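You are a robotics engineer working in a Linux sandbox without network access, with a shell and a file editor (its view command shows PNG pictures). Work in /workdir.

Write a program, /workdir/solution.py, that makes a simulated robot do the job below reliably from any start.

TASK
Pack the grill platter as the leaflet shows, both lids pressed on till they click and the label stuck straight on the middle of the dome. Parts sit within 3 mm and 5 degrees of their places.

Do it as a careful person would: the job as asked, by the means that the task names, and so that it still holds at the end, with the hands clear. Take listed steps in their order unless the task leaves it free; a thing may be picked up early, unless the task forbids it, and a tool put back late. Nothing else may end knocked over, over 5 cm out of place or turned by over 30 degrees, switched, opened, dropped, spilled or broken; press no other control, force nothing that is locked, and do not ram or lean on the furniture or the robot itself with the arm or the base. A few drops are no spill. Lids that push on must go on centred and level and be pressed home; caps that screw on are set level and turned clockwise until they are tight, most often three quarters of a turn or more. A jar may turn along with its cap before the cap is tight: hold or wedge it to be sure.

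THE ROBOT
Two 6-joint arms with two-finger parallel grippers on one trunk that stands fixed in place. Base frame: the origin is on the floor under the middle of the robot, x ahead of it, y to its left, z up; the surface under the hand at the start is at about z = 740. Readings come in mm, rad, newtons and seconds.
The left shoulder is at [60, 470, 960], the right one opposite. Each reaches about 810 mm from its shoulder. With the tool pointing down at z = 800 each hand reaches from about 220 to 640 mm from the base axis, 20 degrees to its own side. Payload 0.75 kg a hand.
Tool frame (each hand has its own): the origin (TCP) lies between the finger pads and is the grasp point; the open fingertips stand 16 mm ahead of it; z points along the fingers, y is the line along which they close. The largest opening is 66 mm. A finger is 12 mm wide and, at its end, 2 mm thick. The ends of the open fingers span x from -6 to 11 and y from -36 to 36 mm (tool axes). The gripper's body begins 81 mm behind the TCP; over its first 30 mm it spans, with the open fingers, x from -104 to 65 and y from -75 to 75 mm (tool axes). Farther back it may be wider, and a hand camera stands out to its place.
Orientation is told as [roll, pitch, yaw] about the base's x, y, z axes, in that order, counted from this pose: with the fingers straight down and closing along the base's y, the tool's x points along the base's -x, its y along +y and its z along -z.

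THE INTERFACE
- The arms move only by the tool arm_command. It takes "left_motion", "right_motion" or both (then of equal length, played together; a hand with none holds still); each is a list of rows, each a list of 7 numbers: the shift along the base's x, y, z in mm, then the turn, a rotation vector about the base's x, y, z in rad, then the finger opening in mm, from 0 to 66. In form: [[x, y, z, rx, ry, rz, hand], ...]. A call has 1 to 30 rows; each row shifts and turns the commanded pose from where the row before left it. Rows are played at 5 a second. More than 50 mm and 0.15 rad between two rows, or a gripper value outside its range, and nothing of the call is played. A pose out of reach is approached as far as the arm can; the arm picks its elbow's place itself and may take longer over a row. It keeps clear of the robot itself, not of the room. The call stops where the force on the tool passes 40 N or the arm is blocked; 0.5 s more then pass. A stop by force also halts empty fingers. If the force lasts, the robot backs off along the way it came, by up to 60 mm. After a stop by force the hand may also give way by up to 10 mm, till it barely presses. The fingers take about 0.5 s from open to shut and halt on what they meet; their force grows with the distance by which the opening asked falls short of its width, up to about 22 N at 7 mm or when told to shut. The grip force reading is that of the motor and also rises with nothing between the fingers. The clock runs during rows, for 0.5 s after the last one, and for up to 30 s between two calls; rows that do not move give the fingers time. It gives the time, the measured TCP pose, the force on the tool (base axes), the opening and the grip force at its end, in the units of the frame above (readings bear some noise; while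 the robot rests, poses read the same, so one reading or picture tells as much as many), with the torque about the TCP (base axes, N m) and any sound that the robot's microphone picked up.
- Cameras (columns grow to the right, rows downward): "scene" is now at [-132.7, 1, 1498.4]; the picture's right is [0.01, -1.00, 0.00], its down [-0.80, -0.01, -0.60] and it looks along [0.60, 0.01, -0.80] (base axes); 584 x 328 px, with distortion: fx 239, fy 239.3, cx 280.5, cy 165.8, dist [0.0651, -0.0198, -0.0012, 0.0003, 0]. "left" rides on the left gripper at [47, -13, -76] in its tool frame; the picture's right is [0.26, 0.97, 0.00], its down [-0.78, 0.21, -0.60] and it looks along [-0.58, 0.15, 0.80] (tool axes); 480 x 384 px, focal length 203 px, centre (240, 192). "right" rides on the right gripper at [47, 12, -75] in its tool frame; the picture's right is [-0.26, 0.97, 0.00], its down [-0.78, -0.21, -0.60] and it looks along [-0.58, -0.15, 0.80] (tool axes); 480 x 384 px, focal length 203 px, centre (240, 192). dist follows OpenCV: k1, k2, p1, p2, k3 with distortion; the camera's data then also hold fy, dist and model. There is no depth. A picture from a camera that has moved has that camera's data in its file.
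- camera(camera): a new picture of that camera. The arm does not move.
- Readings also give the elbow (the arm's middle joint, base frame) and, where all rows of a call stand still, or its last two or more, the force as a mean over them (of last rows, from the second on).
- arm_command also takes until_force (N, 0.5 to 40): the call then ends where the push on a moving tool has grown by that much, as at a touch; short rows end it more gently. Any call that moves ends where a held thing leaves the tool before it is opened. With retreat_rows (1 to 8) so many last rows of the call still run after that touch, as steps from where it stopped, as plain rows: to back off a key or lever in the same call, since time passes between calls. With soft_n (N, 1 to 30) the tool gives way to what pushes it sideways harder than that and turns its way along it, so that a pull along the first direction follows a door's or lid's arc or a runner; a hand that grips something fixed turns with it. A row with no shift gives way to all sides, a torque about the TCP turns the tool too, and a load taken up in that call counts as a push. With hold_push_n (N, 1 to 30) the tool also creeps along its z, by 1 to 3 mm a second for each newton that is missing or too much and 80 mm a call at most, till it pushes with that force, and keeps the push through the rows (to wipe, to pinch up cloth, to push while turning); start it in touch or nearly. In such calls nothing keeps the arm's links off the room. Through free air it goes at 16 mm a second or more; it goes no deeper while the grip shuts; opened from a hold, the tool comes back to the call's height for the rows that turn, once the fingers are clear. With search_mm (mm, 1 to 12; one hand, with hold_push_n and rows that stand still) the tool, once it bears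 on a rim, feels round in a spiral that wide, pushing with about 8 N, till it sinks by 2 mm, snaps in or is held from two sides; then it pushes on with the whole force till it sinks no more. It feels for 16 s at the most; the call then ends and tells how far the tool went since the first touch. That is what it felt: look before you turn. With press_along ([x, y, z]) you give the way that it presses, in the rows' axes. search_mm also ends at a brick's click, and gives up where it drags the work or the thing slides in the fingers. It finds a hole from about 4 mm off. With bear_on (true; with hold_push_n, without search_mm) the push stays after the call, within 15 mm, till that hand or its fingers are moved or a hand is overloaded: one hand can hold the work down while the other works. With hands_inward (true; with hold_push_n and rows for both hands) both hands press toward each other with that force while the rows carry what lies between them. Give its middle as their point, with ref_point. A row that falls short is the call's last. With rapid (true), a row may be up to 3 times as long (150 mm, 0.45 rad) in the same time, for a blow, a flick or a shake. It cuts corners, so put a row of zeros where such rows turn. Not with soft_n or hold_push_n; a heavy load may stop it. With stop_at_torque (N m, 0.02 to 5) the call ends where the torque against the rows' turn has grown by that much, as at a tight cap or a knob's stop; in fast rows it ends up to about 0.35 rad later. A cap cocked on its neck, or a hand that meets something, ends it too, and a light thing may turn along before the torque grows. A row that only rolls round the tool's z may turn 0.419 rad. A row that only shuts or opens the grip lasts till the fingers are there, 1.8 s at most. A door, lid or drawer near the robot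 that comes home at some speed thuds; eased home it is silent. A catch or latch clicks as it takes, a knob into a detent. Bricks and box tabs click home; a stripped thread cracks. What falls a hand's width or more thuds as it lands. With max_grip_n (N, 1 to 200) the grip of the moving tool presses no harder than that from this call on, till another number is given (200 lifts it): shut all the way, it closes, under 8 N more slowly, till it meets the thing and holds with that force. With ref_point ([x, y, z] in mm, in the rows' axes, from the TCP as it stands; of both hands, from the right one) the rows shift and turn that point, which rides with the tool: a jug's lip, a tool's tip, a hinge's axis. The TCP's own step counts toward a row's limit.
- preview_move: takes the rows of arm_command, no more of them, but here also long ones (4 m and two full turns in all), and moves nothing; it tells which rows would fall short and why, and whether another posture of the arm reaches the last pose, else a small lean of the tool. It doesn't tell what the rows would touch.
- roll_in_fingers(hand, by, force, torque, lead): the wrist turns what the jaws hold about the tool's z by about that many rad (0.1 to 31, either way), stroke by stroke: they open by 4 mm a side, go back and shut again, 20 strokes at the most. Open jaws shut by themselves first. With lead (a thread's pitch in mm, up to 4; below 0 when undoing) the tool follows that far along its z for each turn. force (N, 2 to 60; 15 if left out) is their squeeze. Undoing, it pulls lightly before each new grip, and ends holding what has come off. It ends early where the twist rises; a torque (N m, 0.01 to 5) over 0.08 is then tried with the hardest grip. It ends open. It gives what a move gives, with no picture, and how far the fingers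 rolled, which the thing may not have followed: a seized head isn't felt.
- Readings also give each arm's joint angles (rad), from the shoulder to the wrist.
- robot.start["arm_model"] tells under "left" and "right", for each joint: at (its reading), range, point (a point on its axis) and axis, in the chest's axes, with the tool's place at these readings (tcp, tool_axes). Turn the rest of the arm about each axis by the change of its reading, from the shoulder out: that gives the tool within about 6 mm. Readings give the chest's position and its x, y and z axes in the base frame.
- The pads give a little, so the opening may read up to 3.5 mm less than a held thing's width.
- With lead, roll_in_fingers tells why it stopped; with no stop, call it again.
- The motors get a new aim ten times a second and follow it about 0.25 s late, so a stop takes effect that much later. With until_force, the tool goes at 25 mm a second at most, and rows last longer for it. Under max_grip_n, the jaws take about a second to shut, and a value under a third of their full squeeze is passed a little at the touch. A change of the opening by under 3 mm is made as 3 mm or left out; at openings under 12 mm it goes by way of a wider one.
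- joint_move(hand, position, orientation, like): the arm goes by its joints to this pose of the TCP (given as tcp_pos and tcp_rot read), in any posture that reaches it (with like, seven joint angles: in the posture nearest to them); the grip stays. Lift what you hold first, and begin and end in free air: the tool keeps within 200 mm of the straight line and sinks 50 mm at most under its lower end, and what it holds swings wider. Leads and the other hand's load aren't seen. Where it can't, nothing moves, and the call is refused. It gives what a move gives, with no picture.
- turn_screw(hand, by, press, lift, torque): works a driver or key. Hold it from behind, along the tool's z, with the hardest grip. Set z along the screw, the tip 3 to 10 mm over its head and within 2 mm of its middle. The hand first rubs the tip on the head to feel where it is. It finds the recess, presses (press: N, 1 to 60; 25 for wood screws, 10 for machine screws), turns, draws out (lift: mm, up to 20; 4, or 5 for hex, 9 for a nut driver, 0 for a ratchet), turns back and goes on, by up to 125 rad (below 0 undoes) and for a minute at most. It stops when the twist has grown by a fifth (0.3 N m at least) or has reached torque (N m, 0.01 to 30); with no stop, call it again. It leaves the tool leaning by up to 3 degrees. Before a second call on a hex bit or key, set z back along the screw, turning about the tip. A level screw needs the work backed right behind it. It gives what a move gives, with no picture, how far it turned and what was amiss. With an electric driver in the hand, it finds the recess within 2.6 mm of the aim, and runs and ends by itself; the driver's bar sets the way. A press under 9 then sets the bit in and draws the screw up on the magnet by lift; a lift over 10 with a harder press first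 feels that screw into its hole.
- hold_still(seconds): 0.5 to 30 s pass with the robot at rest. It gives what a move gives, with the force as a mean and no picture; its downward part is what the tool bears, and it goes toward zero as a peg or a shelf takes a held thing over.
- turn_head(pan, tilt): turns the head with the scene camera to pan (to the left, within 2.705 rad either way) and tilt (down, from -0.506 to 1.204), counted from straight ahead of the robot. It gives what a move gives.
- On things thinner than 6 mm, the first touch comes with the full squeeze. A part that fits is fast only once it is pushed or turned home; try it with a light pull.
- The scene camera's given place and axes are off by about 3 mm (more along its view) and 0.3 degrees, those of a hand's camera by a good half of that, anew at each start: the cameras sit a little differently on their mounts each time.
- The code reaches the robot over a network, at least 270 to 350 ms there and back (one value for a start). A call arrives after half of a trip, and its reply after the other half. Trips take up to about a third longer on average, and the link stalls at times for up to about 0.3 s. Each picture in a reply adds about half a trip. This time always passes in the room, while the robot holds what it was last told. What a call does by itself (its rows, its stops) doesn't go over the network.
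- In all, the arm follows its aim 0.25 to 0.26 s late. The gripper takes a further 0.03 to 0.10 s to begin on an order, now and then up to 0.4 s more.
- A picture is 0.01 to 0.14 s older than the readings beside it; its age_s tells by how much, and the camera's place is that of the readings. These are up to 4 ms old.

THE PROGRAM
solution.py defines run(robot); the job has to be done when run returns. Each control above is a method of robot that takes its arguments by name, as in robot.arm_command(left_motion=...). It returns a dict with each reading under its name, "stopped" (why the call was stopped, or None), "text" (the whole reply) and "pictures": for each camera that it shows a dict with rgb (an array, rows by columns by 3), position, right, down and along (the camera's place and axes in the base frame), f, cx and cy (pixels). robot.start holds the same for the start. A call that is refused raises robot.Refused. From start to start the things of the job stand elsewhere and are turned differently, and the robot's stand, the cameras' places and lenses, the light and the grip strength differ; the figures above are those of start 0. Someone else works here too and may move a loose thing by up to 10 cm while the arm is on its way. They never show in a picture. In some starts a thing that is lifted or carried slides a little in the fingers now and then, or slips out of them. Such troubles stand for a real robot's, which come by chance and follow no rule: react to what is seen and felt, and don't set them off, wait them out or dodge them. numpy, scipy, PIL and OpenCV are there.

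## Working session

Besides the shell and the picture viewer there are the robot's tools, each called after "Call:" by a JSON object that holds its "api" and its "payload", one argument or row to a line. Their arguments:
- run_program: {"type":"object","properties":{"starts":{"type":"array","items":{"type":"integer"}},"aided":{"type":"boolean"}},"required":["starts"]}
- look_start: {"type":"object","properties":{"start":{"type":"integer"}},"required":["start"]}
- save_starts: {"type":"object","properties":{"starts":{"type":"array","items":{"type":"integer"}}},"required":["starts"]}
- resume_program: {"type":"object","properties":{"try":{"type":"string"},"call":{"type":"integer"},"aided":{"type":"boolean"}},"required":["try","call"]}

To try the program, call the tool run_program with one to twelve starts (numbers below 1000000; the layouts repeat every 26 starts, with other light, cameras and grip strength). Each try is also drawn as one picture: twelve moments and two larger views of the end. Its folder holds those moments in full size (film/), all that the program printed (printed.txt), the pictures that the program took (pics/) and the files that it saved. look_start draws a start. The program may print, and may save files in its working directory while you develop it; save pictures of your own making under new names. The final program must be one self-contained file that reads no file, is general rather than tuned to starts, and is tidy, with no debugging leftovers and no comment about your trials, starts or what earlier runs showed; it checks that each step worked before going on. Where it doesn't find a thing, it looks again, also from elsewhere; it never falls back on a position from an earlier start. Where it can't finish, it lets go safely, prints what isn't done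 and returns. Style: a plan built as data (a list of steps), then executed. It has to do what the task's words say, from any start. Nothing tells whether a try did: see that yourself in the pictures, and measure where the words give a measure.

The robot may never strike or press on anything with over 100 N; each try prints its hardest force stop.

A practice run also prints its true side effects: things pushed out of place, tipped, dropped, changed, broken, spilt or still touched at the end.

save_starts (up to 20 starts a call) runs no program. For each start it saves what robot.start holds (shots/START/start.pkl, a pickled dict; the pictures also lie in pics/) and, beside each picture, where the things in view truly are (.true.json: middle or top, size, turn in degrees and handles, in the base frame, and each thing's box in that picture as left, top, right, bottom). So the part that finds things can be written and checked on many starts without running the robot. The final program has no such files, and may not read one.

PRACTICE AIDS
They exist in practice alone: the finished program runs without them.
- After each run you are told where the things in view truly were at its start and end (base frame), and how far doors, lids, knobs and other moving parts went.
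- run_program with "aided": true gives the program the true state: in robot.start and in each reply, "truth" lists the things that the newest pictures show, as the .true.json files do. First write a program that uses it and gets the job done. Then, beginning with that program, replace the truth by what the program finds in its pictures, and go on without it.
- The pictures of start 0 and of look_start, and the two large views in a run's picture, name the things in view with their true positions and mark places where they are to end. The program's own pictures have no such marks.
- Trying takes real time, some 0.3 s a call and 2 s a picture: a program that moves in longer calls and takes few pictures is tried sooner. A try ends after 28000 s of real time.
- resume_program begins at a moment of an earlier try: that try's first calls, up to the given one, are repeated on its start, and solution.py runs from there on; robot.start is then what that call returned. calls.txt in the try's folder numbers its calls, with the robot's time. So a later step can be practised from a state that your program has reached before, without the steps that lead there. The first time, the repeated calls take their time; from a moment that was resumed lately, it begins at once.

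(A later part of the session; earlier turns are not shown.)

```bash
cd /workdir && cat src/c_things.py src/d_vision.py
```

```text
# ---------------------------------------------------------------- the things

def sausage_body():
    rings = []
    for x, r in ((10, 11.5), (30, 11.2), (43, 10.8), (48, 9.7), (51.5, 7.2), (55.3, 1.5)):
        ring = outline(r, r, r, 0, r / 4)[0]
        rings += [np.c_[np.full(len(ring), k * x), ring[:, 0], ring[:, 1] + 11.3] for k in (1, -1)]
    return np.vstack(rings)


TRAY_FLOOR, RING_RIM, SLOT_RIM = 3.6, 6.0, 9.2
PLAIN_POCKETS = [(-104, 70), (-104, -70), (104, 0)]
CHEESE_POCKETS = [(-104, 0), (104, 70), (104, -70)]
ROUND_POCKETS = PLAIN_POCKETS + CHEESE_POCKETS
LONG_POCKETS = [(0, y) for y in (86.5, -86.5, 50.7, -50.7)]
LEAFLET = {"plain patty": PLAIN_POCKETS, "cheese patty": CHEESE_POCKETS, "sausage": LONG_POCKETS,
           "butter cup": [(0, 0)]}
FOOD = tuple(LEAFLET)


def tray_walls():
    """Edges of the tray's upright faces, which look darker than its level ones.

    Gives points, the way each face looks, and +1 where the face rises from the edge, -1 where it hangs.
    """
    walls = [((0, 0), 147.3, 107.2, 8, 2.8, -1, 1), ((0, 0), 152.1, 112.1, 9, 25.4, -1, -1)]
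    for centre, inner in [(c, 28) for c in ROUND_POCKETS] + [((0, 0), 22.5)]:
        outer = inner + 4.4
        walls += [(centre, inner, inner, inner, TRAY_FLOOR, -1, 1), (centre, inner, inner, inner, 7.4, -1, -1),
                  (centre, outer, outer, outer, 8.1, 1, -1), (centre, outer, outer, outer, TRAY_FLOOR, 1, 1)]
    for centre in LONG_POCKETS:
        walls += [(centre, 58.1, 13.4, 5, TRAY_FLOOR, -1, 1), (centre, 58.6, 14.1, 5, 10, -1, -1)]
    parts = []
    for centre, a, b, r, z, facing, rises in walls:
        points, normals = outline(a, b, r, z, 5)
        parts.append(np.c_[points + [*centre, 0], normals * facing, np.full(len(points), rises)])
    parts = np.vstack(parts)
    return parts[:, :3], parts[:, 3:6], parts[:, 6]


TRAY_WALLS = tray_walls()
PATTY = lathe((23, 0), (24.8, 3), (25.6, 8.5), (25, 14), (23.3, 17.5))
CHEESE = box(-16.6, 16.6, -16.6, 16.6, 17.5, 19.5) @ rot_z(0.35).T

DOME_TOP = 45.0
DOME_SEAT = frame((0, 0, 18.5))
LID_SEAT = frame((0, 0, 24))
DOME_RIBS = [box(x - 12, x + 12, -38, 38, DOME_TOP, 62) for x in (-99, 99)]
LABEL_ON_FEEDER = frame((0, -52.8, 75))
LABEL_PAPER, LABEL_BAND = box(-42.5, 42.5, -35, 20.5, 0, 0.1), box(-42.5, 42.5, 20.5, 35, 0, 0.1)

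# Each kind: its convex body (origin under its middle) and the colour that sets it off.
KINDS = {
    "tray": (np.vstack([outline(159.8, 119.6, 20, 23.7, 3)[0], outline(159.8, 119.6, 20, 19, 3)[0],
                        outline(156, 116, 17, 26, 3)[0], outline(149, 109, 10, 0, 3)[0]]), "dark"),
    "plain patty": (PATTY, "red"),
    "cheese patty": (np.vstack([PATTY, CHEESE]), "red"),
    "sausage": (sausage_body(), "red"),
    "butter cup": (lathe((20, 0), (24.5, 31), (24.5, 32)), "yellow"),
    "cup lid": (lathe((27.6, 0), (27.7, 10), (27, 11)), "green"),
    "feeder": (box(-58.8, 58.8, -54.2, 54.2, 0, 71.7), "dark"),
    "dome": (np.vstack([outline(165, 125, 22, 0)[0], outline(141.5, 101.5, 12, DOME_TOP)[0]]), "blue"),
    "label": (box(-42.5, 42.5, -35, 35, 0, 0.1), "white"),
    "patty board": (box(-130, 130, -95, 95, 0, 8), "light"),
    "sausage board": (box(-145, 145, -45, 45, 0, 8), "light"),
}

# The room that each kind takes, as rounded blocks: middle x, y, half sides, corner radius, top, wall if hollow.
BLOCKS = {
    "tray": [(0, 0, 150, 110, 10, TRAY_FLOOR, 0), (0, 0, 160, 120, 20, 26, 9)],
    "plain patty": [(0, 0, 26, 26, 26, 18, 0)],
    "cheese patty": [(0, 0, 26, 26, 26, 20, 0)],
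    "sausage": [(0, 0, 55, 12, 12, 15, 0), (0, 0, 51, 8, 8, 23, 0)],
    "butter cup": [(0, 0, 24.5, 24.5, 24.5, 32, 0)],
    "cup lid": [(0, 0, 28, 28, 28, 11, 0)],
    "feeder": [(0, -4, 60, 60, 0, 75, 0)],
    "label": [(0, 0, 43, 36, 0, 1, 0)],
    "dome": [(0, 0, 165, 125, 22, 22, 0), (0, 0, 153, 113, 15, DOME_TOP, 0),
             (-99, 0, 12, 38, 2, 62, 0), (99, 0, 12, 38, 2, 62, 0)],
    "patty board": [(0, 0, 130, 95, 0, 8, 0)],
    "sausage board": [(0, 0, 145, 45, 0, 8, 0)],
}
BUTTER, LID_TOP = lathe((22.3, 31)), lathe((27.4, 10.7))

TIP = np.array([3.0, 0.0, 16.0])

# A finger, as two convex pieces, when shut; and its three edges that stand out in the hand's picture.
FINGER = (np.array([[9, 0, 16], [-3, 0, 16], [8, 2, 16], [-2, 2, 16], [-26, 4, -53], [-30, 30, -75],
                    [16, 0, -40], [18, 24, -40]], float),
          np.array([[26, 18, -42], [24, 4, -40], [34, 7, -56], [30, 24, -50], [-21, 6, -56], [-15, 5, -78],
                    [32, 6, -73], [20, 28, -73], [-30, 30, -78]], float))
FINGER_EDGES = (((-1.8, 0.2, 16.1), (-21.7, 5.6, -40.1), 24), ((-1, 0.1, 16.7), (7, 0.2, 16.9), 6),
                ((8.2, 2.8, 16.0), (14.6, 15.6, -14.8), 16))

# The rest of the hand: the fingers' rail, a rear housing and the motor as x, y and z ranges, and the camera.
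HAND_BOXES = ((-20, 20, -75, 75, -103, -81), (-104, -28, -28, 28, -140, -103), (-32, 32, -36, 36, -215, -103))
HAND_CAMERA = np.array([(x, y, z) for x, z in ((55, -70), (65, -84), (50, -98), (38, -82)) for y in (-25, -8, 8, 25)])


def hand_shell():
    points = [HAND_CAMERA]
    for ranges in HAND_BOXES:
        low, high = np.array(ranges[::2]), np.array(ranges[1::2])
        grid = np.array(list(itertools.product(*(np.linspace(a, b, (b - a) // 24 + 2) for a, b in zip(low, high)))))
        points.append(grid[((grid == low) | (grid == high)).any(1)])
    return np.vstack(points)


HAND_SHELL = hand_shell()


def finger_shell(gap):
    return np.array([(x, side * (gap / 2 + y), 16 - back) for back in (0, 4, 8, 13, 19, 27, 38, 52, 68)
                     for x in (-3 - back / 3, 3, 9 + back / 8 + max(0, back - 40) * 0.6)
                     for y in (0, 2 + back * 0.39) for side in (1, -1)])


def room_around(points, blocks):
    """Each point's distance from the nearest block, or from the table."""
    x, y, yaw, a, b, r, top, wall = blocks.T
    dx, dy = points[:, :1] - x, points[:, 1:2] - y
    beside = beyond_outline(dx * np.cos(yaw) + dy * np.sin(yaw), dy * np.cos(yaw) - dx * np.sin(yaw), a, b, r)
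    beside = np.where(wall > 0, np.maximum(beside, -beside - wall), beside)
    above = points[:, 2:] - top
    room = np.where((beside > 0) & (above > 0), np.hypot(beside, above), np.maximum(beside, above))
    return np.minimum(room.min(1, initial=1000), points[:, 2] - TABLE)


RESTING = np.array([1, 1, 0.02, 0.0002, 0.0002, 0.012])


class Thing:
    """Something on the table or in a hand; its frame is kept in the axes of whatever carries it."""

    def __init__(self, kind, belief):
        self.kind, self.belief = kind, belief
        self.body, self.colour = KINDS[kind]
        self.part = belief.add(np.ones(6))
        self.base = self.holder = self.origin = None
        self.lost = self.veiled = False
        self.flat_from = -math.inf

    def put(self, T, spread, holder=None, about=None):
        self.base, self.holder, self.lost = T, holder, False
        self.belief.reset(self.part, np.full(6, 1e-5))
        self.unsettle(spread, about)

    def unsettle(self, spread, about=None):
        """Allows that the thing has shifted and turned: in its own axes, or if held, in those of the fingers."""
        if about is None:
            about = self.local[:3, 3] if self.holder is None else TIP
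        lever = np.eye(6)
        lever[:3, 3:] = np.cross(self.local[:3, 3] - about, np.eye(3))
        if self.holder is None:
            lever = lever @ np.kron(np.eye(2), rot_z(yaw_of(self.local)))
        self.belief.cov[self.part, self.part] += lever @ np.diag(np.square(spread)) @ lever.T

    def fix_to(self, other, seat):
        self.part, self.base, self.holder = other.part, other.base @ seat, None

    @property
    def local(self):
        return nudged(self.base, self.belief.x[self.part])

    @property
    def pose(self):
        return self.local if self.holder is None else self.holder.pose @ self.local

    @property
    def place(self):
        return self.pose[:3, 3]

    def blocks(self):
        T = self.pose
        return [(*apply(T, [x, y, 0])[:2], yaw_of(T), a, b, r, T[2, 3] + top, wall)
                for x, y, a, b, r, top, wall in BLOCKS[self.kind]]


# ---------------------------------------------------------------- pictures

def sample(image, uv, mode=cv2.INTER_LINEAR, outside=0):
    uv = np.asarray(uv, np.float32)
    flat = uv.reshape(-1, 1, 2) if uv.ndim != 3 else uv
    if flat.size == 0:
        return np.zeros(uv.shape[:-1] + image.shape[2:], image.dtype)
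    parts = [cv2.remap(image, flat[k:k + 30000], None, mode, borderValue=outside) for k in range(0, len(flat), 30000)]
    return np.concatenate(parts).reshape(uv.shape[:-1] + image.shape[2:])


class View:
    """A picture, its camera, and maps of the colours that the things are told by."""

    def __init__(self, picture, pose=None):
        self.focus = np.array([picture["f"], picture.get("fy", picture["f"])], float)
        self.centre = np.array([picture["cx"], picture["cy"]], float)
        self.lens = picture.get("dist")
        axes = np.array([picture["right"], picture["down"], picture["along"]], float).T
        self.pose = frame(picture["position"], axes) if pose is None else pose
        rgb = picture["rgb"].astype(np.float32)
        self.size = np.array(rgb.shape[1::-1])
        pixels = rgb.reshape(-1, 3)[::7]
        grey = pixels[(pixels.min(1) > 70) & (pixels.max(1) < 245) & (pixels.max(1) < 1.5 * pixels.min(1))]
        cast = np.median(grey / grey.mean(1, keepdims=True), 0) if len(grey) > 200 else np.ones(3, np.float32)
        self.rgb = rgb / cast
        r, g, b = cv2.split(cv2.GaussianBlur(self.rgb, (0, 0), 0.6))
        light = (r + g + b) / 3
        self.maps = {
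            "red": (r - np.minimum(g, b)) / 70,
            "yellow": (np.minimum(r, g) - b) / 35,
            "green": (g - np.maximum(r, b)) / 35,
            "greenish": np.clip((g - np.maximum(r, b)) / (g + 15) * 4, 0, 1),
            "dark": np.clip((140 - light) / 100, 0, 1),
            "shade": -np.log(light + 8) * 1.5,
            "light": light / 100,
            "white": cv2.morphologyEx(np.minimum(g, b), cv2.MORPH_CLOSE, np.ones((7, 7))) / 100,
        }
        blue = cv2.GaussianBlur((b - r) / light.clip(60), (0, 0), 1.0)
        grain = np.median(np.abs(blue[2:] - blue[:-2])[light[2:] > 80]) if light.max() > 90 else 1
        self.maps["blue"] = blue * 0.06 / max(grain, 0.002)
        self.hidden = np.zeros(rgb.shape[:2], np.uint8)

    def project(self, P):
        X = (P - self.pose[:3, 3]) @ self.pose[:3, :3]
        xy = X[..., :2] / np.maximum(X[..., 2:], 1)
        if self.lens is not None:
            k1, k2, p1, p2, k3 = self.lens
            x, y = xy[..., :1], xy[..., 1:]
            r2 = np.minimum(x * x + y * y, 2.6)
            xy = xy * (1 + r2 * (k1 + r2 * (k2 + r2 * k3))) + np.concatenate(
                [2 * p1 * x * y + p2 * (r2 + 2 * x * x), 2 * p2 * x * y + p1 * (r2 + 2 * y * y)], -1)
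        return self.centre + self.focus * xy, X[..., 2]

    def within(self, uv, margin=2):
        return np.all((uv >= margin) & (uv <= self.size - 1 - margin), -1)

    def cover(self, mask, vertices, value=1):
        """Paints a convex body's shape into a mask."""
        uv, depth = self.project(vertices)
        if (depth > 3).sum() > 2:
            hull = cv2.convexHull(np.clip(uv[depth > 3] * 4, -20000, 20000).astype(np.int32))
            cv2.fillConvexPoly(mask, hull, value, shift=2)

    def silhouette(self, vertices, step=3.0):
        """Points along a convex body's outline, with the outward normals in the picture."""
        uv, depth = self.project(vertices)
        ahead = depth > 15
        if ahead.sum() < 3:
            return np.zeros((0, 3)), np.zeros((0, 2))
        vertices, uv, depth = vertices[ahead], uv[ahead], depth[ahead]
        a = cv2.convexHull(uv.astype(np.float32), returnPoints=False)[:, 0]
        b = np.roll(a, -1)
        side = uv[b] - uv[a]
        length = np.linalg.norm(side, axis=1) + 1e-9
        ends = np.r_[0, np.cumsum(length)]
        along = np.arange(step / 2, ends[-1], step)
        k = np.searchsorted(ends, along) - 1
        t = (along - ends[k]) / length[k]
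        t = t * depth[a[k]] / (t * depth[a[k]] + (1 - t) * depth[b[k]])
        points = vertices[a[k]] + (vertices[b[k]] - vertices[a[k]]) * t[:, None]
        normals = np.c_[side[k, 1], -side[k, 0]] / length[k, None]
        if ((uv[a[k]] - uv.mean(0)) * normals).sum() < 0:
            normals = -normals
        whole = ahead.all() | (np.linalg.norm(vertices[b[k]] - vertices[a[k]], axis=1) < 12)
        return points[whole], normals[whole]

    def across(self, points, tangents, toward):
        """Normals in the picture of lines through points, on the side of the given directions."""
        uv = self.project(points)[0]
        d = self.project(points + 0.2 * tangents)[0] - uv
        n = np.c_[d[:, 1], -d[:, 0]] / (np.linalg.norm(d, axis=1, keepdims=True) + 1e-9)
        reach = ((self.project(points + toward)[0] - uv) * n).sum(1)
        return n * np.sign(reach)[:, None], np.abs(reach)

    def find_edges(self, colour, points, normals, span, hidden, least):
        """Looks along each normal for the place where a colour ends.

        Gives the pixels, which points could be looked at, and which of them showed an edge.
        """
        uv = self.project(points)[0]
        t = np.arange(-span - 1.5, span + 1.6, 0.5)
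        line = uv[:, None] + normals[:, None] * t[None, :, None]
        sideways = normals[:, None, ::-1] * [1, -1]
        values = np.mean([sample(self.maps[colour], line + k * sideways)
                          for k in ((-3, 0, 3) if colour == "blue" else (0,))], 0)
        blocked = (sample(hidden, line, cv2.INTER_NEAREST, 1) > 0) | ~self.within(line, 1)
        fall = np.where(blocked[:, :-4] | blocked[:, 4:], 0, values[:, :-4] - values[:, 4:])
        t = t[2:-2]
        k = np.clip((fall * (1 - 0.5 * (t / (span + 1)) ** 2)).argmax(1), 1, len(t) - 2)
        a, b, c = (fall[np.arange(len(uv)), k + j] for j in (-1, 0, 1))
        offset = t[k] + 0.5 * np.clip(0.5 * (a - c) / np.minimum(a - 2 * b + c, -1e-6), -1, 1)
        middle = len(t) // 2 + 2
        open_ = ~blocked[:, middle - 3:middle + 4].any(1)
        return uv + normals * offset[:, None], open_, open_ & (b > least) & (a > 0) & (c > 0)


def grown(mask, by):
    return cv2.dilate(mask, np.ones((2 * by + 1, 2 * by + 1), np.uint8))


def finger_pieces(gap):
    return [(piece + [0, gap / 2, 0]) * [1, k, 1] for piece in FINGER for k in (1, -1)]


def arm_mask(view, arm):
    """Where an arm and its hand stand in a picture."""
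    mask = np.zeros_like(view.hidden)
    tool, joints, _ = arm.chain.links(arm.q + arm.error(arm.q))
    for piece in [box(*ranges) for ranges in HAND_BOXES] + [HAND_CAMERA] + finger_pieces(arm.gap):
        view.cover(mask, apply(tool, piece))
    for a, b in ((joints[0] - 120 * UP, joints[0]), (joints[0], joints[2]), (joints[2], joints[3])):
        for t in np.linspace(0, 1, 9):
            view.cover(mask, box(-42, 42, -42, 42, -42, 42) + a + (b - a) * t)
    return grown(mask, 4)


def thing_edges(view, thing, span):
    """The edges that a thing should show, in groups of (colour, points, normals, share of full weight)."""
    T = thing.pose
    if thing.kind == "dome":
        return [("blue", *view.silhouette(apply(T, thing.body)), 0.5)] + [
            (thing.colour, *view.silhouette(apply(T, rib)), 1) for rib in DOME_RIBS]
    if thing.kind == "label":
        eye = apply(inv(T), view.pose[:3, 3])
        faces = (("white", LABEL_PAPER), ("red", LABEL_BAND)) if eye[2] > 0.25 * norm(eye) else ()
        return [(colour, points[flat], normals[flat], 1) for colour, face in faces
                for points, normals in [view.silhouette(apply(T, face))]
                for flat in [apply(inv(T), points)[:, 0] > thing.flat_from]]
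    if thing.kind == "butter cup":
        return [("yellow", *view.silhouette(apply(T, BUTTER)), 1)]
    if thing.kind == "cup lid":
        points, normals = view.silhouette(apply(T, thing.body))
        wall = apply(inv(T), points)[:, 2] < 8
        return [("green", *view.silhouette(apply(T, LID_TOP)), 1), ("greenish", points[wall], normals[wall], 0.5)]
    if thing.kind == "cheese patty":
        points, normals = view.silhouette(apply(T, PATTY))
        covered = np.zeros_like(view.hidden)
        view.cover(covered, apply(T, CHEESE))
        bare = sample(grown(covered, 2), view.project(points)[0], cv2.INTER_NEAREST) == 0
        return [("red", points[bare], normals[bare], 1), ("yellow", *view.silhouette(apply(T, CHEESE)), 1)]
    groups = [(thing.colour, *view.silhouette(apply(T, thing.body)), 2 if thing.kind == "tray" else 1)]
    if thing.kind == "tray" and span <= 4 and not thing.veiled:
        points, facing, rises = TRAY_WALLS
        sight = apply(inv(T), view.pose[:3, 3]) - points
        sight /= np.linalg.norm(sight, axis=1, keepdims=True)
        at_rim = points + sight * ((26 - points[:, 2]) / np.maximum(sight[:, 2], 0.01))[:, None]
        shows = ((sight * facing).sum(1) > 0.15) & (
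            (points[:, 2] > 20) | (np.abs(at_rim[:, :2]) < [150, 110]).all(1))
        points, facing, rises = apply(T, points[shows]), facing[shows] @ T[:3, :3].T, rises[shows]
        normals, width = view.across(points, np.cross(facing, UP), -UP * rises[:, None])
        groups.append(("shade", points[width > 0.25], normals[width > 0.25], 4))
    return groups


def finger_edges(view, arm):
    T, groups = arm.pose, []
    for k in (1, -1):
        for a, b, count in FINGER_EDGES:
            a, b = ((np.array(v) + [0, arm.gap / 2, 0]) * [1, k, 1] for v in (a, b))
            points = apply(T, a + (b - a) * np.linspace(0.08, 0.9, count)[:, None])
            inside = apply(T, [0, k * (arm.gap / 2 + 4), -10])
            groups.append((points, -view.across(points, np.tile(T[:3, :3] @ (b - a), (count, 1)) / 20,
                                                (inside - points) * 0.05)[0]))
    return [("dark", np.vstack([g[0] for g in groups]), np.vstack([g[1] for g in groups]), 2)]


class Fit:
    """Fits the believed world to one picture of a hand's camera, by the things' edges."""

    def __init__(self, arm, view, things):
        self.arm, self.view, self.belief = arm, view, arm.belief
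        self.things = things
        self.prior = self.belief.x.copy()
        self.certainty = np.linalg.inv(self.belief.cov)
        self.information = self.certainty
        self.support = {}

    def mask_for(self, thing):
        """Where the fingers, the other arm and nearer things hide a thing."""
        eye = self.view.pose[:3, 3]
        mask = np.zeros_like(self.view.hidden)
        for other in self.things:
            if other is not thing and other.kind not in ("tray", "dome") and thing.kind not in ("label", "dome") and (
                    thing.kind == "tray" or other.kind == "label" or norm(other.place - eye) < norm(thing.place - eye)):
                self.view.cover(mask, apply(other.pose, other.body))
            if other.kind == "tray" and thing.kind in FOOD + ("cup lid",) and thing.holder is None:
                x, y, _ = apply(inv(other.pose), np.linspace(thing.place, eye, 20)).T
                outside = beyond_outline(x, y, 160, 120, 20) > 0
                if outside[0] and not outside.all():
                    self.view.cover(mask, apply(other.pose, other.body))
            if other.kind == "dome" and thing.veiled:
                for rib in DOME_RIBS:
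                    self.view.cover(mask, apply(other.pose, rib))
        return grown(mask, 3) | self.view.hidden

    def measure(self, thing, span):
        view, found, looked = self.view, [], 0
        if thing is None:
            groups, hidden = finger_edges(view, self.arm), np.zeros_like(view.hidden)
        else:
            groups = thing_edges(view, thing, span)
            groups = [(c, P[k], n[k], share) for c, P, n, share in groups
                      for k in [view.within(view.project(P)[0]) & (view.project(P)[1] > 15)] if k.sum() > 3]
            hidden = self.mask_for(thing) if groups else None
        carrier = self.arm.pose if thing is None else thing.pose
        least = 0.06 if thing is not None and thing.veiled else 0.15
        for colour, points, normals, share in groups:
            pixels, open_, seen = view.find_edges(colour, points, normals, span, hidden, least)
            looked += open_.sum()
            if seen.sum() > 3:
                found.append((apply(inv(carrier), points[seen]), normals[seen], pixels[seen], share,
                              0.55 if colour == "red" else 0.1))
        return found, looked

    def residuals(self, thing, local, normals, pixels):
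        """How far the edges lie from the model, and how that changes with the belief."""
        arm, view = self.arm, self.view
        tool, eye, axes = arm.pose, view.pose[:3, 3], view.pose[:3, :3]
        carrier = tool if thing is None else thing.pose
        points = apply(carrier, local)
        uv, depth = view.project(points)
        pull = np.c_[normals * view.focus, -(normals * (uv - view.centre)).sum(1)] @ axes.T / depth[:, None]

        def by_motion(about, R=np.eye(3)):
            return np.c_[pull @ R, np.cross(points - about, pull) @ R]

        J = np.zeros((len(points), len(self.prior)))
        J[:, arm.mount] = -by_motion(eye, tool[:3, :3])
        holder = arm if thing is None else thing.holder
        if thing is not None:
            J[:, thing.part] = by_motion(carrier[:3, 3], np.eye(3) if holder is None else holder.pose[:3, :3])
        for mover, sign in ((arm, -1), (holder, 1)):
            if mover is not None and holder is not arm:
                by_joints = sign * by_motion(eye) @ mover.chain.jacobian(mover.q + mover.error(mover.q), eye)
                J[:, mover.offset] += by_joints
                J[:, mover.wobble] += by_joints
        return ((pixels - uv) * normals).sum(1), J, view.focus[0] / depth

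    def refine(self, subjects, spans):
        for span in spans:
            self.view.pose = self.arm.camera
            measured = [(thing, *self.measure(thing, span)) for thing in subjects]
            scale = max(span / 4, 0.6)
            for _ in range(3):
                H, b = self.certainty.copy(), self.certainty @ (self.prior - self.belief.x)
                for thing, found, looked in measured:
                    agreeing = 0
                    for local, normals, pixels, share, lumps in found:
                        r, J, zoom = self.residuals(thing, local, normals, pixels)
                        rough = zoom * lumps
                        stray = r - np.clip(np.median(r), -0.7, 0.7)
                        w = min(1, 20 * share / len(r)) / (scale ** 2 + rough ** 2 + stray ** 2)
                        # All of an outline's edges may lie a little too far out or in.
                        common, total = J.T @ w, w.sum() + 1 / (0.4 ** 2 + np.mean(rough) ** 2)
                        H += J.T @ (J * w[:, None]) - np.outer(common, common) / total
                        b += J.T @ (w * r) - common * (w @ r) / total
                        agreeing += int((np.abs(r) < np.hypot(1.6, 2.2 * rough)).sum())
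                    self.support[thing] = (agreeing, int(looked))
                self.belief.x += np.linalg.solve(H, b)
                self.information = H
                self.view.pose = self.arm.camera

    def agrees(self, thing, least=12, share=0.55):
        agreeing, looked = self.support.get(thing, (0, 0))
        return agreeing >= least and agreeing >= share * looked

    def denies(self, thing):
        agreeing, looked = self.support.get(thing, (0, 0))
        return looked >= 10 and agreeing < 0.35 * looked

    def undo(self):
        self.belief.x = self.prior.copy()
        self.information = self.certainty
        self.view.pose = self.arm.camera

    def keep(self):
        self.belief.cov = np.linalg.inv(self.information)
```

```bash
cd /workdir && cat src/e_find.py src/f_world.py
```

```text
# ---------------------------------------------------------------- finding things

CELL = 3.0
GRID = np.stack(np.meshgrid(np.arange(190, 860, CELL), np.arange(-560, 830, CELL), indexing="ij"), -1)
WITHIN_REACH = GRID[..., 0] < 760
COUNTS = {"tray": 1, "feeder": 1, "patty board": 1, "sausage board": 1, "plain patty": 3, "cheese patty": 3,
          "sausage": 4, "butter cup": 1, "cup lid": 1, "dome": 1}


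def distances(point):
    return np.linalg.norm(GRID - point[:2], axis=-1)


def from_above(view, image, height):
    """An image of a view, laid on the level plane so high over the table; hidden cells are not a number."""
    uv, depth = view.project(np.dstack([GRID, np.full(GRID.shape[:2], TABLE + height)]))
    hidden = (sample(view.hidden, uv, cv2.INTER_NEAREST, 1) > 0) | (depth < 40)
    return np.where(hidden, np.nan, sample(image.astype(np.float32), uv)).astype(np.float32)


def band(top, yaw, a, b, r, inner, outer, middle=(0, 0)):
    """For every cell, the mean over a band along a rounded rectangle's outline, if half of it shows."""
    n = int((math.hypot(a, b) + max(outer, 0) + norm(middle)) / CELL) + 1
    cells = np.stack(np.meshgrid(*[np.arange(-n, n + 1) * CELL] * 2, indexing="ij"), -1) @ rot_z(yaw)[:2, :2]
    d = beyond_outline(cells[..., 0] - middle[0], cells[..., 1] - middle[1], a, b, r)
    weights = (np.clip((d - inner) / CELL + 0.5, 0, 1) * np.clip((outer - d) / CELL + 0.5, 0, 1)).astype(np.float32)
    sums = cv2.filter2D(np.dstack([np.nan_to_num(top), np.isfinite(top).astype(np.float32)]), -1,
                        weights / weights.sum(), borderType=cv2.BORDER_CONSTANT)
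    return np.where(sums[..., 1] > 0.5, sums[..., 0] / np.maximum(sums[..., 1], 0.5), np.nan)


def contrast(top, yaw, a, b, r, depth, middle=(0, 0)):
    """How much more of a colour lies just inside a rounded rectangle than just outside it."""
    return band(top, yaw, a, b, r, -depth, -2, middle) - band(top, yaw, a, b, r, 3, 11, middle)


def best_places(score_at, period, step, least, count=1, a=24, b=24):
    """The best-scoring middles and turns, as (score, x, y, yaw)."""
    yaws = np.arange(0, period, step)
    scores = np.nan_to_num(np.array([score_at(yaw) for yaw in yaws]), nan=-1)
    found = []
    for _ in range(count):
        at = np.array(np.unravel_index(scores.argmax(), scores.shape))
        peak = scores[tuple(at)]
        if peak < least:
            break
        near = scores[np.ix_(*[(k + np.arange(-1, 2)) % n for k, n in zip(at, scores.shape)])]
        lines = [np.moveaxis(near, axis, 0).max((1, 2)) for axis in range(3)]
        fine = [np.clip(0.5 * (u - w) / min(u - 2 * v + w, -1e-6), -0.5, 0.5) for u, v, w in lines]
        middle = GRID[at[1], at[2]] + np.array(fine[1:]) * CELL
        found.append((peak, *middle, yaws[at[0]] + fine[0] * step * (len(yaws) > 2)))
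        x, y = np.moveaxis((GRID - middle) @ rot_z(found[-1][3])[:2, :2], -1, 0)
        scores[:, beyond_outline(x, y, 1.8 * a, 1.8 * b, 1.8 * b) < 0] = -1
    return found


class Search:
    """Looks for the kinds of things in one view, by their colours and their shapes as seen from above."""

    def __init__(self, view):
        self.view = view
        light = view.maps["light"]
        self.brightness = light / np.nanmedian(from_above(view, light, 0))
        self.dark = np.clip((0.75 - self.brightness) / 0.3, 0, 1)
        red, yellow = (view.maps[colour] / light.clip(0.7) for colour in ("red", "yellow"))
        self.cheese = yellow / red.clip(0.3)
        self.butter = np.clip(yellow * 3 - 0.3, 0, 1) * (red < 0.8 * yellow) * (yellow < 1.4)
        self.meat = np.clip(red * 3 - 0.3, 0, 1) * (1 - self.butter)
        self.known = {}

    def discs(self, image, height, radius, least, count=1, where=1):
        top = from_above(self.view, image, height)
        return best_places(lambda _: contrast(top, 0, radius, radius, radius, radius) * where, 1, 1, least, count)

    def slabs(self, image, height, a, b, r, depth, least, step=0.087, count=1, where=1):
        top = from_above(self.view, image, height)
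        return best_places(lambda yaw: contrast(top, yaw, a, b, r, depth) * where, math.pi, step, least, count, a, b)

    def shows(self, point):
        """Whether the view has a clear sight of a place and its surroundings."""
        uv = self.view.project(point + outline(40, 40, 40, 10, 15)[0])[0]
        return not sample(self.view.hidden, uv, cv2.INTER_NEAREST, 1).any()

    def where_food_may_lie(self):
        """Not on the leaflet's pictures, and not on the red band of the label."""
        where = GRID[..., 0] < 680
        for _, x, y, yaw in self.places("feeder"):
            stripe = apply(frame((x, y, TABLE), rot_z(yaw)) @ LABEL_ON_FEEDER, [0, 27, 0])
            sight = stripe - self.view.pose[:3, 3]
            where &= distances(stripe + sight * (TABLE + 19 - stripe[2]) / sight[2]) > 45
        return where

    def places(self, kind):
        """The places of a kind, as (score, x, y, yaw)."""
            self.known[kind] = self.look_for(kind)
        return self.known[kind]

    def look_for(self, kind):
        view = self.view
        if kind == "tray":
            return self.slabs(self.dark, 20, 161, 121, 20, 14, 0.5)
        if kind == "patty":
            return self.discs(self.meat, 19, 27, 0.65, 6, self.where_food_may_lie())
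        if kind.endswith("patty"):
            cheese = from_above(view, self.cheese, 21)
            return [p for p in self.places("patty")
                    if (np.nanmean(cheese[distances(p[1:]) < 12]) > 0.7) == (kind == "cheese patty")]
        if kind == "sausage":
            return self.slabs(self.meat, 19, 55, 12.5, 12, 12, 0.6, 0.174, 4, self.where_food_may_lie())
        if kind == "butter cup":
            return self.discs(self.butter, 31, 22, 0.4, 1, WITHIN_REACH)
        if kind == "cup lid":
            return self.discs(np.clip(view.maps["green"] * 1.5 - 0.2, 0, 1), 8, 29, 0.4, 1, WITHIN_REACH)
        if kind.endswith("board"):
            goods = np.array(self.places(kind.split()[0])).reshape(-1, 4)[:, 1:3]
            if len(goods) < 3:
                return []
            row = np.linalg.svd(goods - goods.mean(0))[2][0]
            top, near = from_above(view, np.clip(self.brightness * 4 - 4, 0, 1), 8), distances(goods.mean(0)) < 45
            return best_places(lambda yaw: contrast(top, yaw, *BLOCKS[kind][0][2:4], 1, 10) * near * (
                abs(rot_z(yaw)[:2, 0] @ row) > 0.9), math.pi, 0.087, 0.1)
        if kind == "feeder":
            lid, stripe, paper = (from_above(view, image, 75) for image in (
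                self.dark * (1 - self.meat), self.meat, (1 - self.dark) * (1 - self.meat)))
            y = LABEL_ON_FEEDER[1, 3]
            return best_places(lambda yaw: (
                band(lid, yaw, 54, 32, 1, -40, 0, (0, 20)) * band(paper, yaw, 40, 24, 1, -40, 0, (0, y - 8))
                * band(stripe, yaw, 40, 7, 1, -40, 0, (0, y + 27))), 2 * math.pi, 0.131, 0.42)
        # The clear dome shows by its two ribs, which are a little lighter than what lies round them.
        top = from_above(view, np.log(self.brightness + 0.03), 55)
        around = cv2.medianBlur((np.nan_to_num(top) * 80 + 128).clip(0, 255).astype(np.uint8), 31)
        relief = top - (around.astype(np.float32) - 128) / 80
        relief = np.where(np.abs(relief) > 0.3, -0.05, relief.clip(-0.05, 0.08))
        return best_places(lambda yaw: np.minimum(*(
            band(relief, yaw, 11, 38, 1, -12, -1, (x, 0)) - band(np.abs(relief), yaw, 11, 38, 1, 7, 20, (x, 0))
            for x in (-100, 100))), math.pi, 0.087, 0.025)


# ---------------------------------------------------------------- the world

HEAD_TURNS = ((0.15, 0.85), (0.45, 0.8), (-0.2, 0.8))
NARROW, WIDE, WIDEST = (7, 4, 2.5, 2), (12, 7, 4, 2.5, 2), (30, 20, 12, 7, 4, 2.5, 2)


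def lose(thing, how):
    thing.lost = True
    return Trouble(f"the {thing.kind} {how}")


def aimed(eye, target):
    """The tool's frame with which a hand's camera, from the eye, has the target below the fingertips."""
    dip = math.atan2(eye[2] - target[2], norm(eye[:2] - target[:2]))
    R = leaning(bearing(eye, target), math.pi / 2 - dip - 0.35)
    return frame(eye - R @ [47, 0, -76], R)


class World:
    """The robot and what it knows of the things around it."""

    def __init__(self, robot):
        self.link, self.belief = Link(robot), Belief()
        self.left, self.right = (Arm(self.link, name, self.belief) for name in ("left", "right"))
        self.arms = (self.left, self.right)
        self.things = []
        for arm in self.arms:
            fit = Fit(arm, View(robot.start["pictures"][arm.name], arm.camera), [])
            fit.refine([None], (14, 9, 5, 3, 2))
            fit.keep()

    def all(self, kind):
        return [thing for thing in self.things if thing.kind == kind]

    def the(self, kind):
        if not self.all(kind):
            raise Trouble(f"no {kind} is in sight")
        return self.all(kind)[0]

    def other(self, arm):
        return self.right if arm is self.left else self.left

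    def contents(self):
        """Whatever lies in or on the tray."""
        return [thing for tray in self.all("tray") for thing in self.things
                if thing is not tray and thing.holder is None and not thing.lost
                and (np.abs(apply(inv(tray.pose), thing.place)[:2]) < [150, 110]).all()]

    def unsettle_tray(self, spread):
        """Allows that the tray has been nudged, with all that is in it."""
        parts = {thing.part.start for thing in self.contents() + [self.the("tray")]}
        for axis in (0, 1):
            self.belief.share([part + axis for part in parts], spread)
        for thing in self.contents() + [self.the("tray")]:
            thing.unsettle(RESTING * spread * 0.3)

    def blocks(self, *without):
        return np.array([block for thing in self.things if thing.holder is None and thing not in without
                         for block in thing.blocks()]).reshape(-1, 8)

    # ---- looking

    def view_from(self, arm):
        picture = self.link.picture(arm.name)
        for each in self.arms:
            each.read()
            keep = fading(each.q - each.seen_at)
            self.belief.loosen(each.wobble, WOBBLE * math.sqrt(1 - keep ** 2) + 1e-5, keep)
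            each.seen_at = each.q
        view = View(picture, arm.camera)
        for piece in finger_pieces(arm.gap):
            view.cover(view.hidden, apply(arm.pose, piece))
        view.hidden = grown(view.hidden, 3)
        view.hidden |= arm_mask(view, self.other(arm))
        return view

    def look(self, arm, spans=WIDE):
        """Takes a picture with a hand's camera and brings the belief into line with it."""
        return self.fit_to(arm, self.view_from(arm), spans)

    def fit_to(self, arm, view, spans):
        for tray, dome in zip(self.all("tray"), self.all("dome")):
            covered = norm(dome.place[:2] - tray.place[:2]) < 60
            tray.colour, dome.colour = ("shade", "light") if covered else ("dark", "blue")
            for thing in self.contents() + [tray]:
                thing.veiled = covered and thing.kind not in ("dome", "label")
        subjects = [thing for thing in self.things if "board" not in thing.kind and not thing.lost]
        fit = Fit(arm, view, subjects)
        fit.refine(subjects, spans)
        amiss = [thing for thing in subjects if fit.denies(thing)]
        if amiss:
            fit.undo()
            fit.refine([thing for thing in subjects if thing not in amiss], spans)
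        fit.keep()
        return fit

    def look_among(self, arm, thing, guesses, spread):
        """Looks for a thing at several frames, and keeps the one that the picture bears out best."""
        view, belief, tried = self.view_from(arm), self.belief, []
        x, cov = belief.x, belief.cov
        for T in guesses:
            belief.x, belief.cov = x.copy(), cov.copy()
            thing.put(T, spread)
            fit = self.fit_to(arm, view, WIDE)
            agreeing, looked = fit.support.get(thing, (0, 0))
            tried.append((agreeing / (looked + 10), fit, T, belief.x, belief.cov))
        _, fit, thing.base, belief.x, belief.cov = max(tried, key=lambda guess: guess[0])
        return fit

    def look_at(self, arm, target, distance=240, spans=WIDE):
        """Brings a hand's camera to that distance from a point, on its own arm's side, and looks."""
        back = rot_z(bearing(target, arm.chain.shoulder))[:, 0]
        for slope in np.radians([65, 55, 45, 35, 25]):
            T = aimed(target + distance * (back * math.cos(slope) + UP * math.sin(slope)), target)
            if strain(arm, T) < 3:
                break
        self.travel(arm, T)
        return self.look(arm, spans)

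    # ---- finding

    def wanting(self):
        return [kind for kind, count in COUNTS.items() if sum(not thing.lost for thing in self.all(kind)) < count]

    def look_round(self, pan, tilt):
        self.link.call("turn_head", pan=pan, tilt=tilt)
        view = View(self.link.picture("scene"))
        for arm in self.arms:
            view.hidden |= arm_mask(view, arm)
        self.take_stock(Search(view), everything=True)

    def survey(self):
        """Finds whatever is not known or has been moved: with the head's camera, then with the hands'."""
        if any(arm.held for arm in self.arms):
            self.look_round(*HEAD_TURNS[0])
            if not self.wanting():
                return
        for arm in self.arms:
            self.rest(arm)
        for turn in HEAD_TURNS:
            self.look_round(*turn)
            if not self.wanting():
                return
        for arm in self.arms:
            for y in (0, 220, 440):
                if self.wanting() and not arm.held:
                    self.look_at(arm, np.array([480, y * arm.chain.side, TABLE]), 330)
                    self.take_stock(Search(self.view_from(arm)))
            self.rest(arm)
        if set(self.wanting()) - {"patty board", "sausage board"}:
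            raise Trouble("not found: " + ", ".join(self.wanting()))

    def take_stock(self, search, everything=False):
        """Pairs what a search finds with the things known, and takes up what is new, was lost or lies elsewhere."""
        errors, news, contents = [], [], self.contents()
        for kind, count in COUNTS.items():
            known = self.all(kind)
            if known and ("board" in kind or all(thing.holder for thing in known)):
                continue
            found, astray = [place[1:] for place in search.places(kind)], []
            for thing in known:
                if thing.holder is None:
                    nearest = min(found, key=lambda place: norm(thing.place[:2] - place[:2]), default=None)
                    if not thing.lost and nearest and norm(thing.place[:2] - nearest[:2]) < 24:
                        found.remove(nearest)
                        errors.append(thing.place[:2] - nearest[:2])
                    elif thing.lost or (everything and thing not in contents and search.shows(thing.place)):
                        astray.append(thing)
            for thing in sorted(astray, key=lambda thing: not thing.lost)[:len(found)]:
                nearest = min(found, key=lambda place: norm(thing.place[:2] - place[:2]))
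                found.remove(nearest)
                news.append((thing, nearest))
            news += [(Thing(kind, self.belief), place) for place in found[:count - len(known)]]
        shift = np.median(errors, 0) if len(errors) > 2 else np.zeros(2)
        for thing, (x, y, yaw) in news:
            self.settle(thing, np.array([x, y]) + shift, yaw)
        if len(errors) <= 2:
            for axis in (0, 1):
                self.belief.share([thing.part.start + axis for thing, _ in news], 7.0)

    def settle(self, thing, middle, yaw):
        """Takes a thing to rest at a place, on whatever lies there."""
        new, height = thing.base is None, TABLE
        for support in self.things:
            if support.kind in ("tray", "patty board", "sausage board") and thing.kind in FOOD + ("cup lid",):
                _, _, a, b, r, top, _ = BLOCKS[support.kind][0]
                if beyond_outline(*apply(inv(support.pose), [*middle, 0])[:2], a, b, r) < 0:
                    height = TABLE + top
        if thing.kind == "tray":
            yaw = wrap(yaw + math.pi / 2, math.pi) - math.pi / 2
        elif thing.kind.endswith("patty"):
            yaw = yaw_of((self.all("patty board") + [self.left])[0].pose if new else thing.pose)
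        T = frame([*middle, height], rot_z(yaw))
        if thing.kind == "tray" and not new:
            for inside, moved in [(inside, T @ inv(thing.pose) @ inside.pose) for inside in self.contents()]:
                inside.put(moved, RESTING * [5, 5, 1, 1, 1, 2])
        fallen = not new and thing.kind in FOOD + ("cup lid",)
        thing.put(T, [5, 5, 3, 0.08, 0.08, 0.06] if fallen else RESTING * [4, 4, 1, 1, 1, 4])
        if new:
            self.things.append(thing)
        if thing.kind == "feeder":
            if new:
                self.things.append(Thing("label", self.belief))
            if self.the("label").origin is None:
                self.the("label").put(T @ LABEL_ON_FEEDER, [6, 6, 0.5, 0.01, 0.01, 0.06])

    # ---- getting about

    def shell(self, arm, gap):
        """Points on the hand and on what it holds, in the tool's frame."""
        parts = [HAND_SHELL, finger_shell(gap)]
        if arm.held:
            parts.append(apply(arm.held.local, arm.held.body[::max(1, len(arm.held.body) // 60)]))
        return np.vstack(parts)

    def travel(self, arm, T, room=25.0, pace=40):
        """Takes the tool to a frame in free air, by the joints, rising over whatever is in the way."""
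        goal = arm.joints_for(T)
        if not arm.chain.allows(goal, 0.02):
            raise Trouble(f"the {arm.name} arm's joints don't allow {np.round(T[:3, 3])}")
        count = int(np.abs(goal - arm.q).max() / 0.06) + 2
        path = [arm.q + (goal - arm.q) * k / count for k in range(count + 1)]
        shell, blocks = self.shell(arm, max(arm.gap, arm.opening)), self.blocks()
        poses = [arm.chain.tool(q + arm.error(q)) for q in path]
        ends = [min(room, room_around(apply(poses[k], shell), blocks).min()) for k in (0, -1)]
        lifts = np.zeros(count + 1)
        for k in range(1, count):
            needed = min(room, ends[0] + 12 * k, ends[1] + 12 * (count - k))
            while room_around(apply(poses[k], shell) + UP * lifts[k], blocks).min() < needed - 1:
                lifts[k] += 5
        apart = np.abs(np.subtract.outer(np.arange(count + 1), np.arange(count + 1)))
        lifts = np.maximum(0, (lifts - 6 * np.maximum(apart - 1, 0)).max(1) * lifts.any())
        lifts[-1] = 0
        for k in np.nonzero(lifts)[0]:
            rise = np.linalg.lstsq(arm.chain.jacobian(path[k], poses[k][:3, 3])[:, 1:3][:3], UP, rcond=None)[0]
            raised = arm.chain.solve(shifted(arm.chain.tool(path[k]), UP * lifts[k]), path[k])
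            near = raised is not None and np.abs(raised - path[k]).max() < 0.6
            path[k] = raised if near else path[k] + np.r_[0, np.clip(rise * lifts[k], -0.3, 0.3), 0, 0, 0]
        arm.follow(path[1:], pace)

    def rest(self, arm):
        """Takes an arm out of the way of the other one and of the head's camera."""
        side = arm.chain.side
        T = frame((270, 470 * side, 1060), leaning(-0.2 * side, 0.3))
        if norm(arm.miss(T)) > 60:
            self.travel(arm, T, 40)

    def rise(self, arm, by, pace=15):
        arm.line_to(shifted(arm.pose, UP * by), pace=pace)
```

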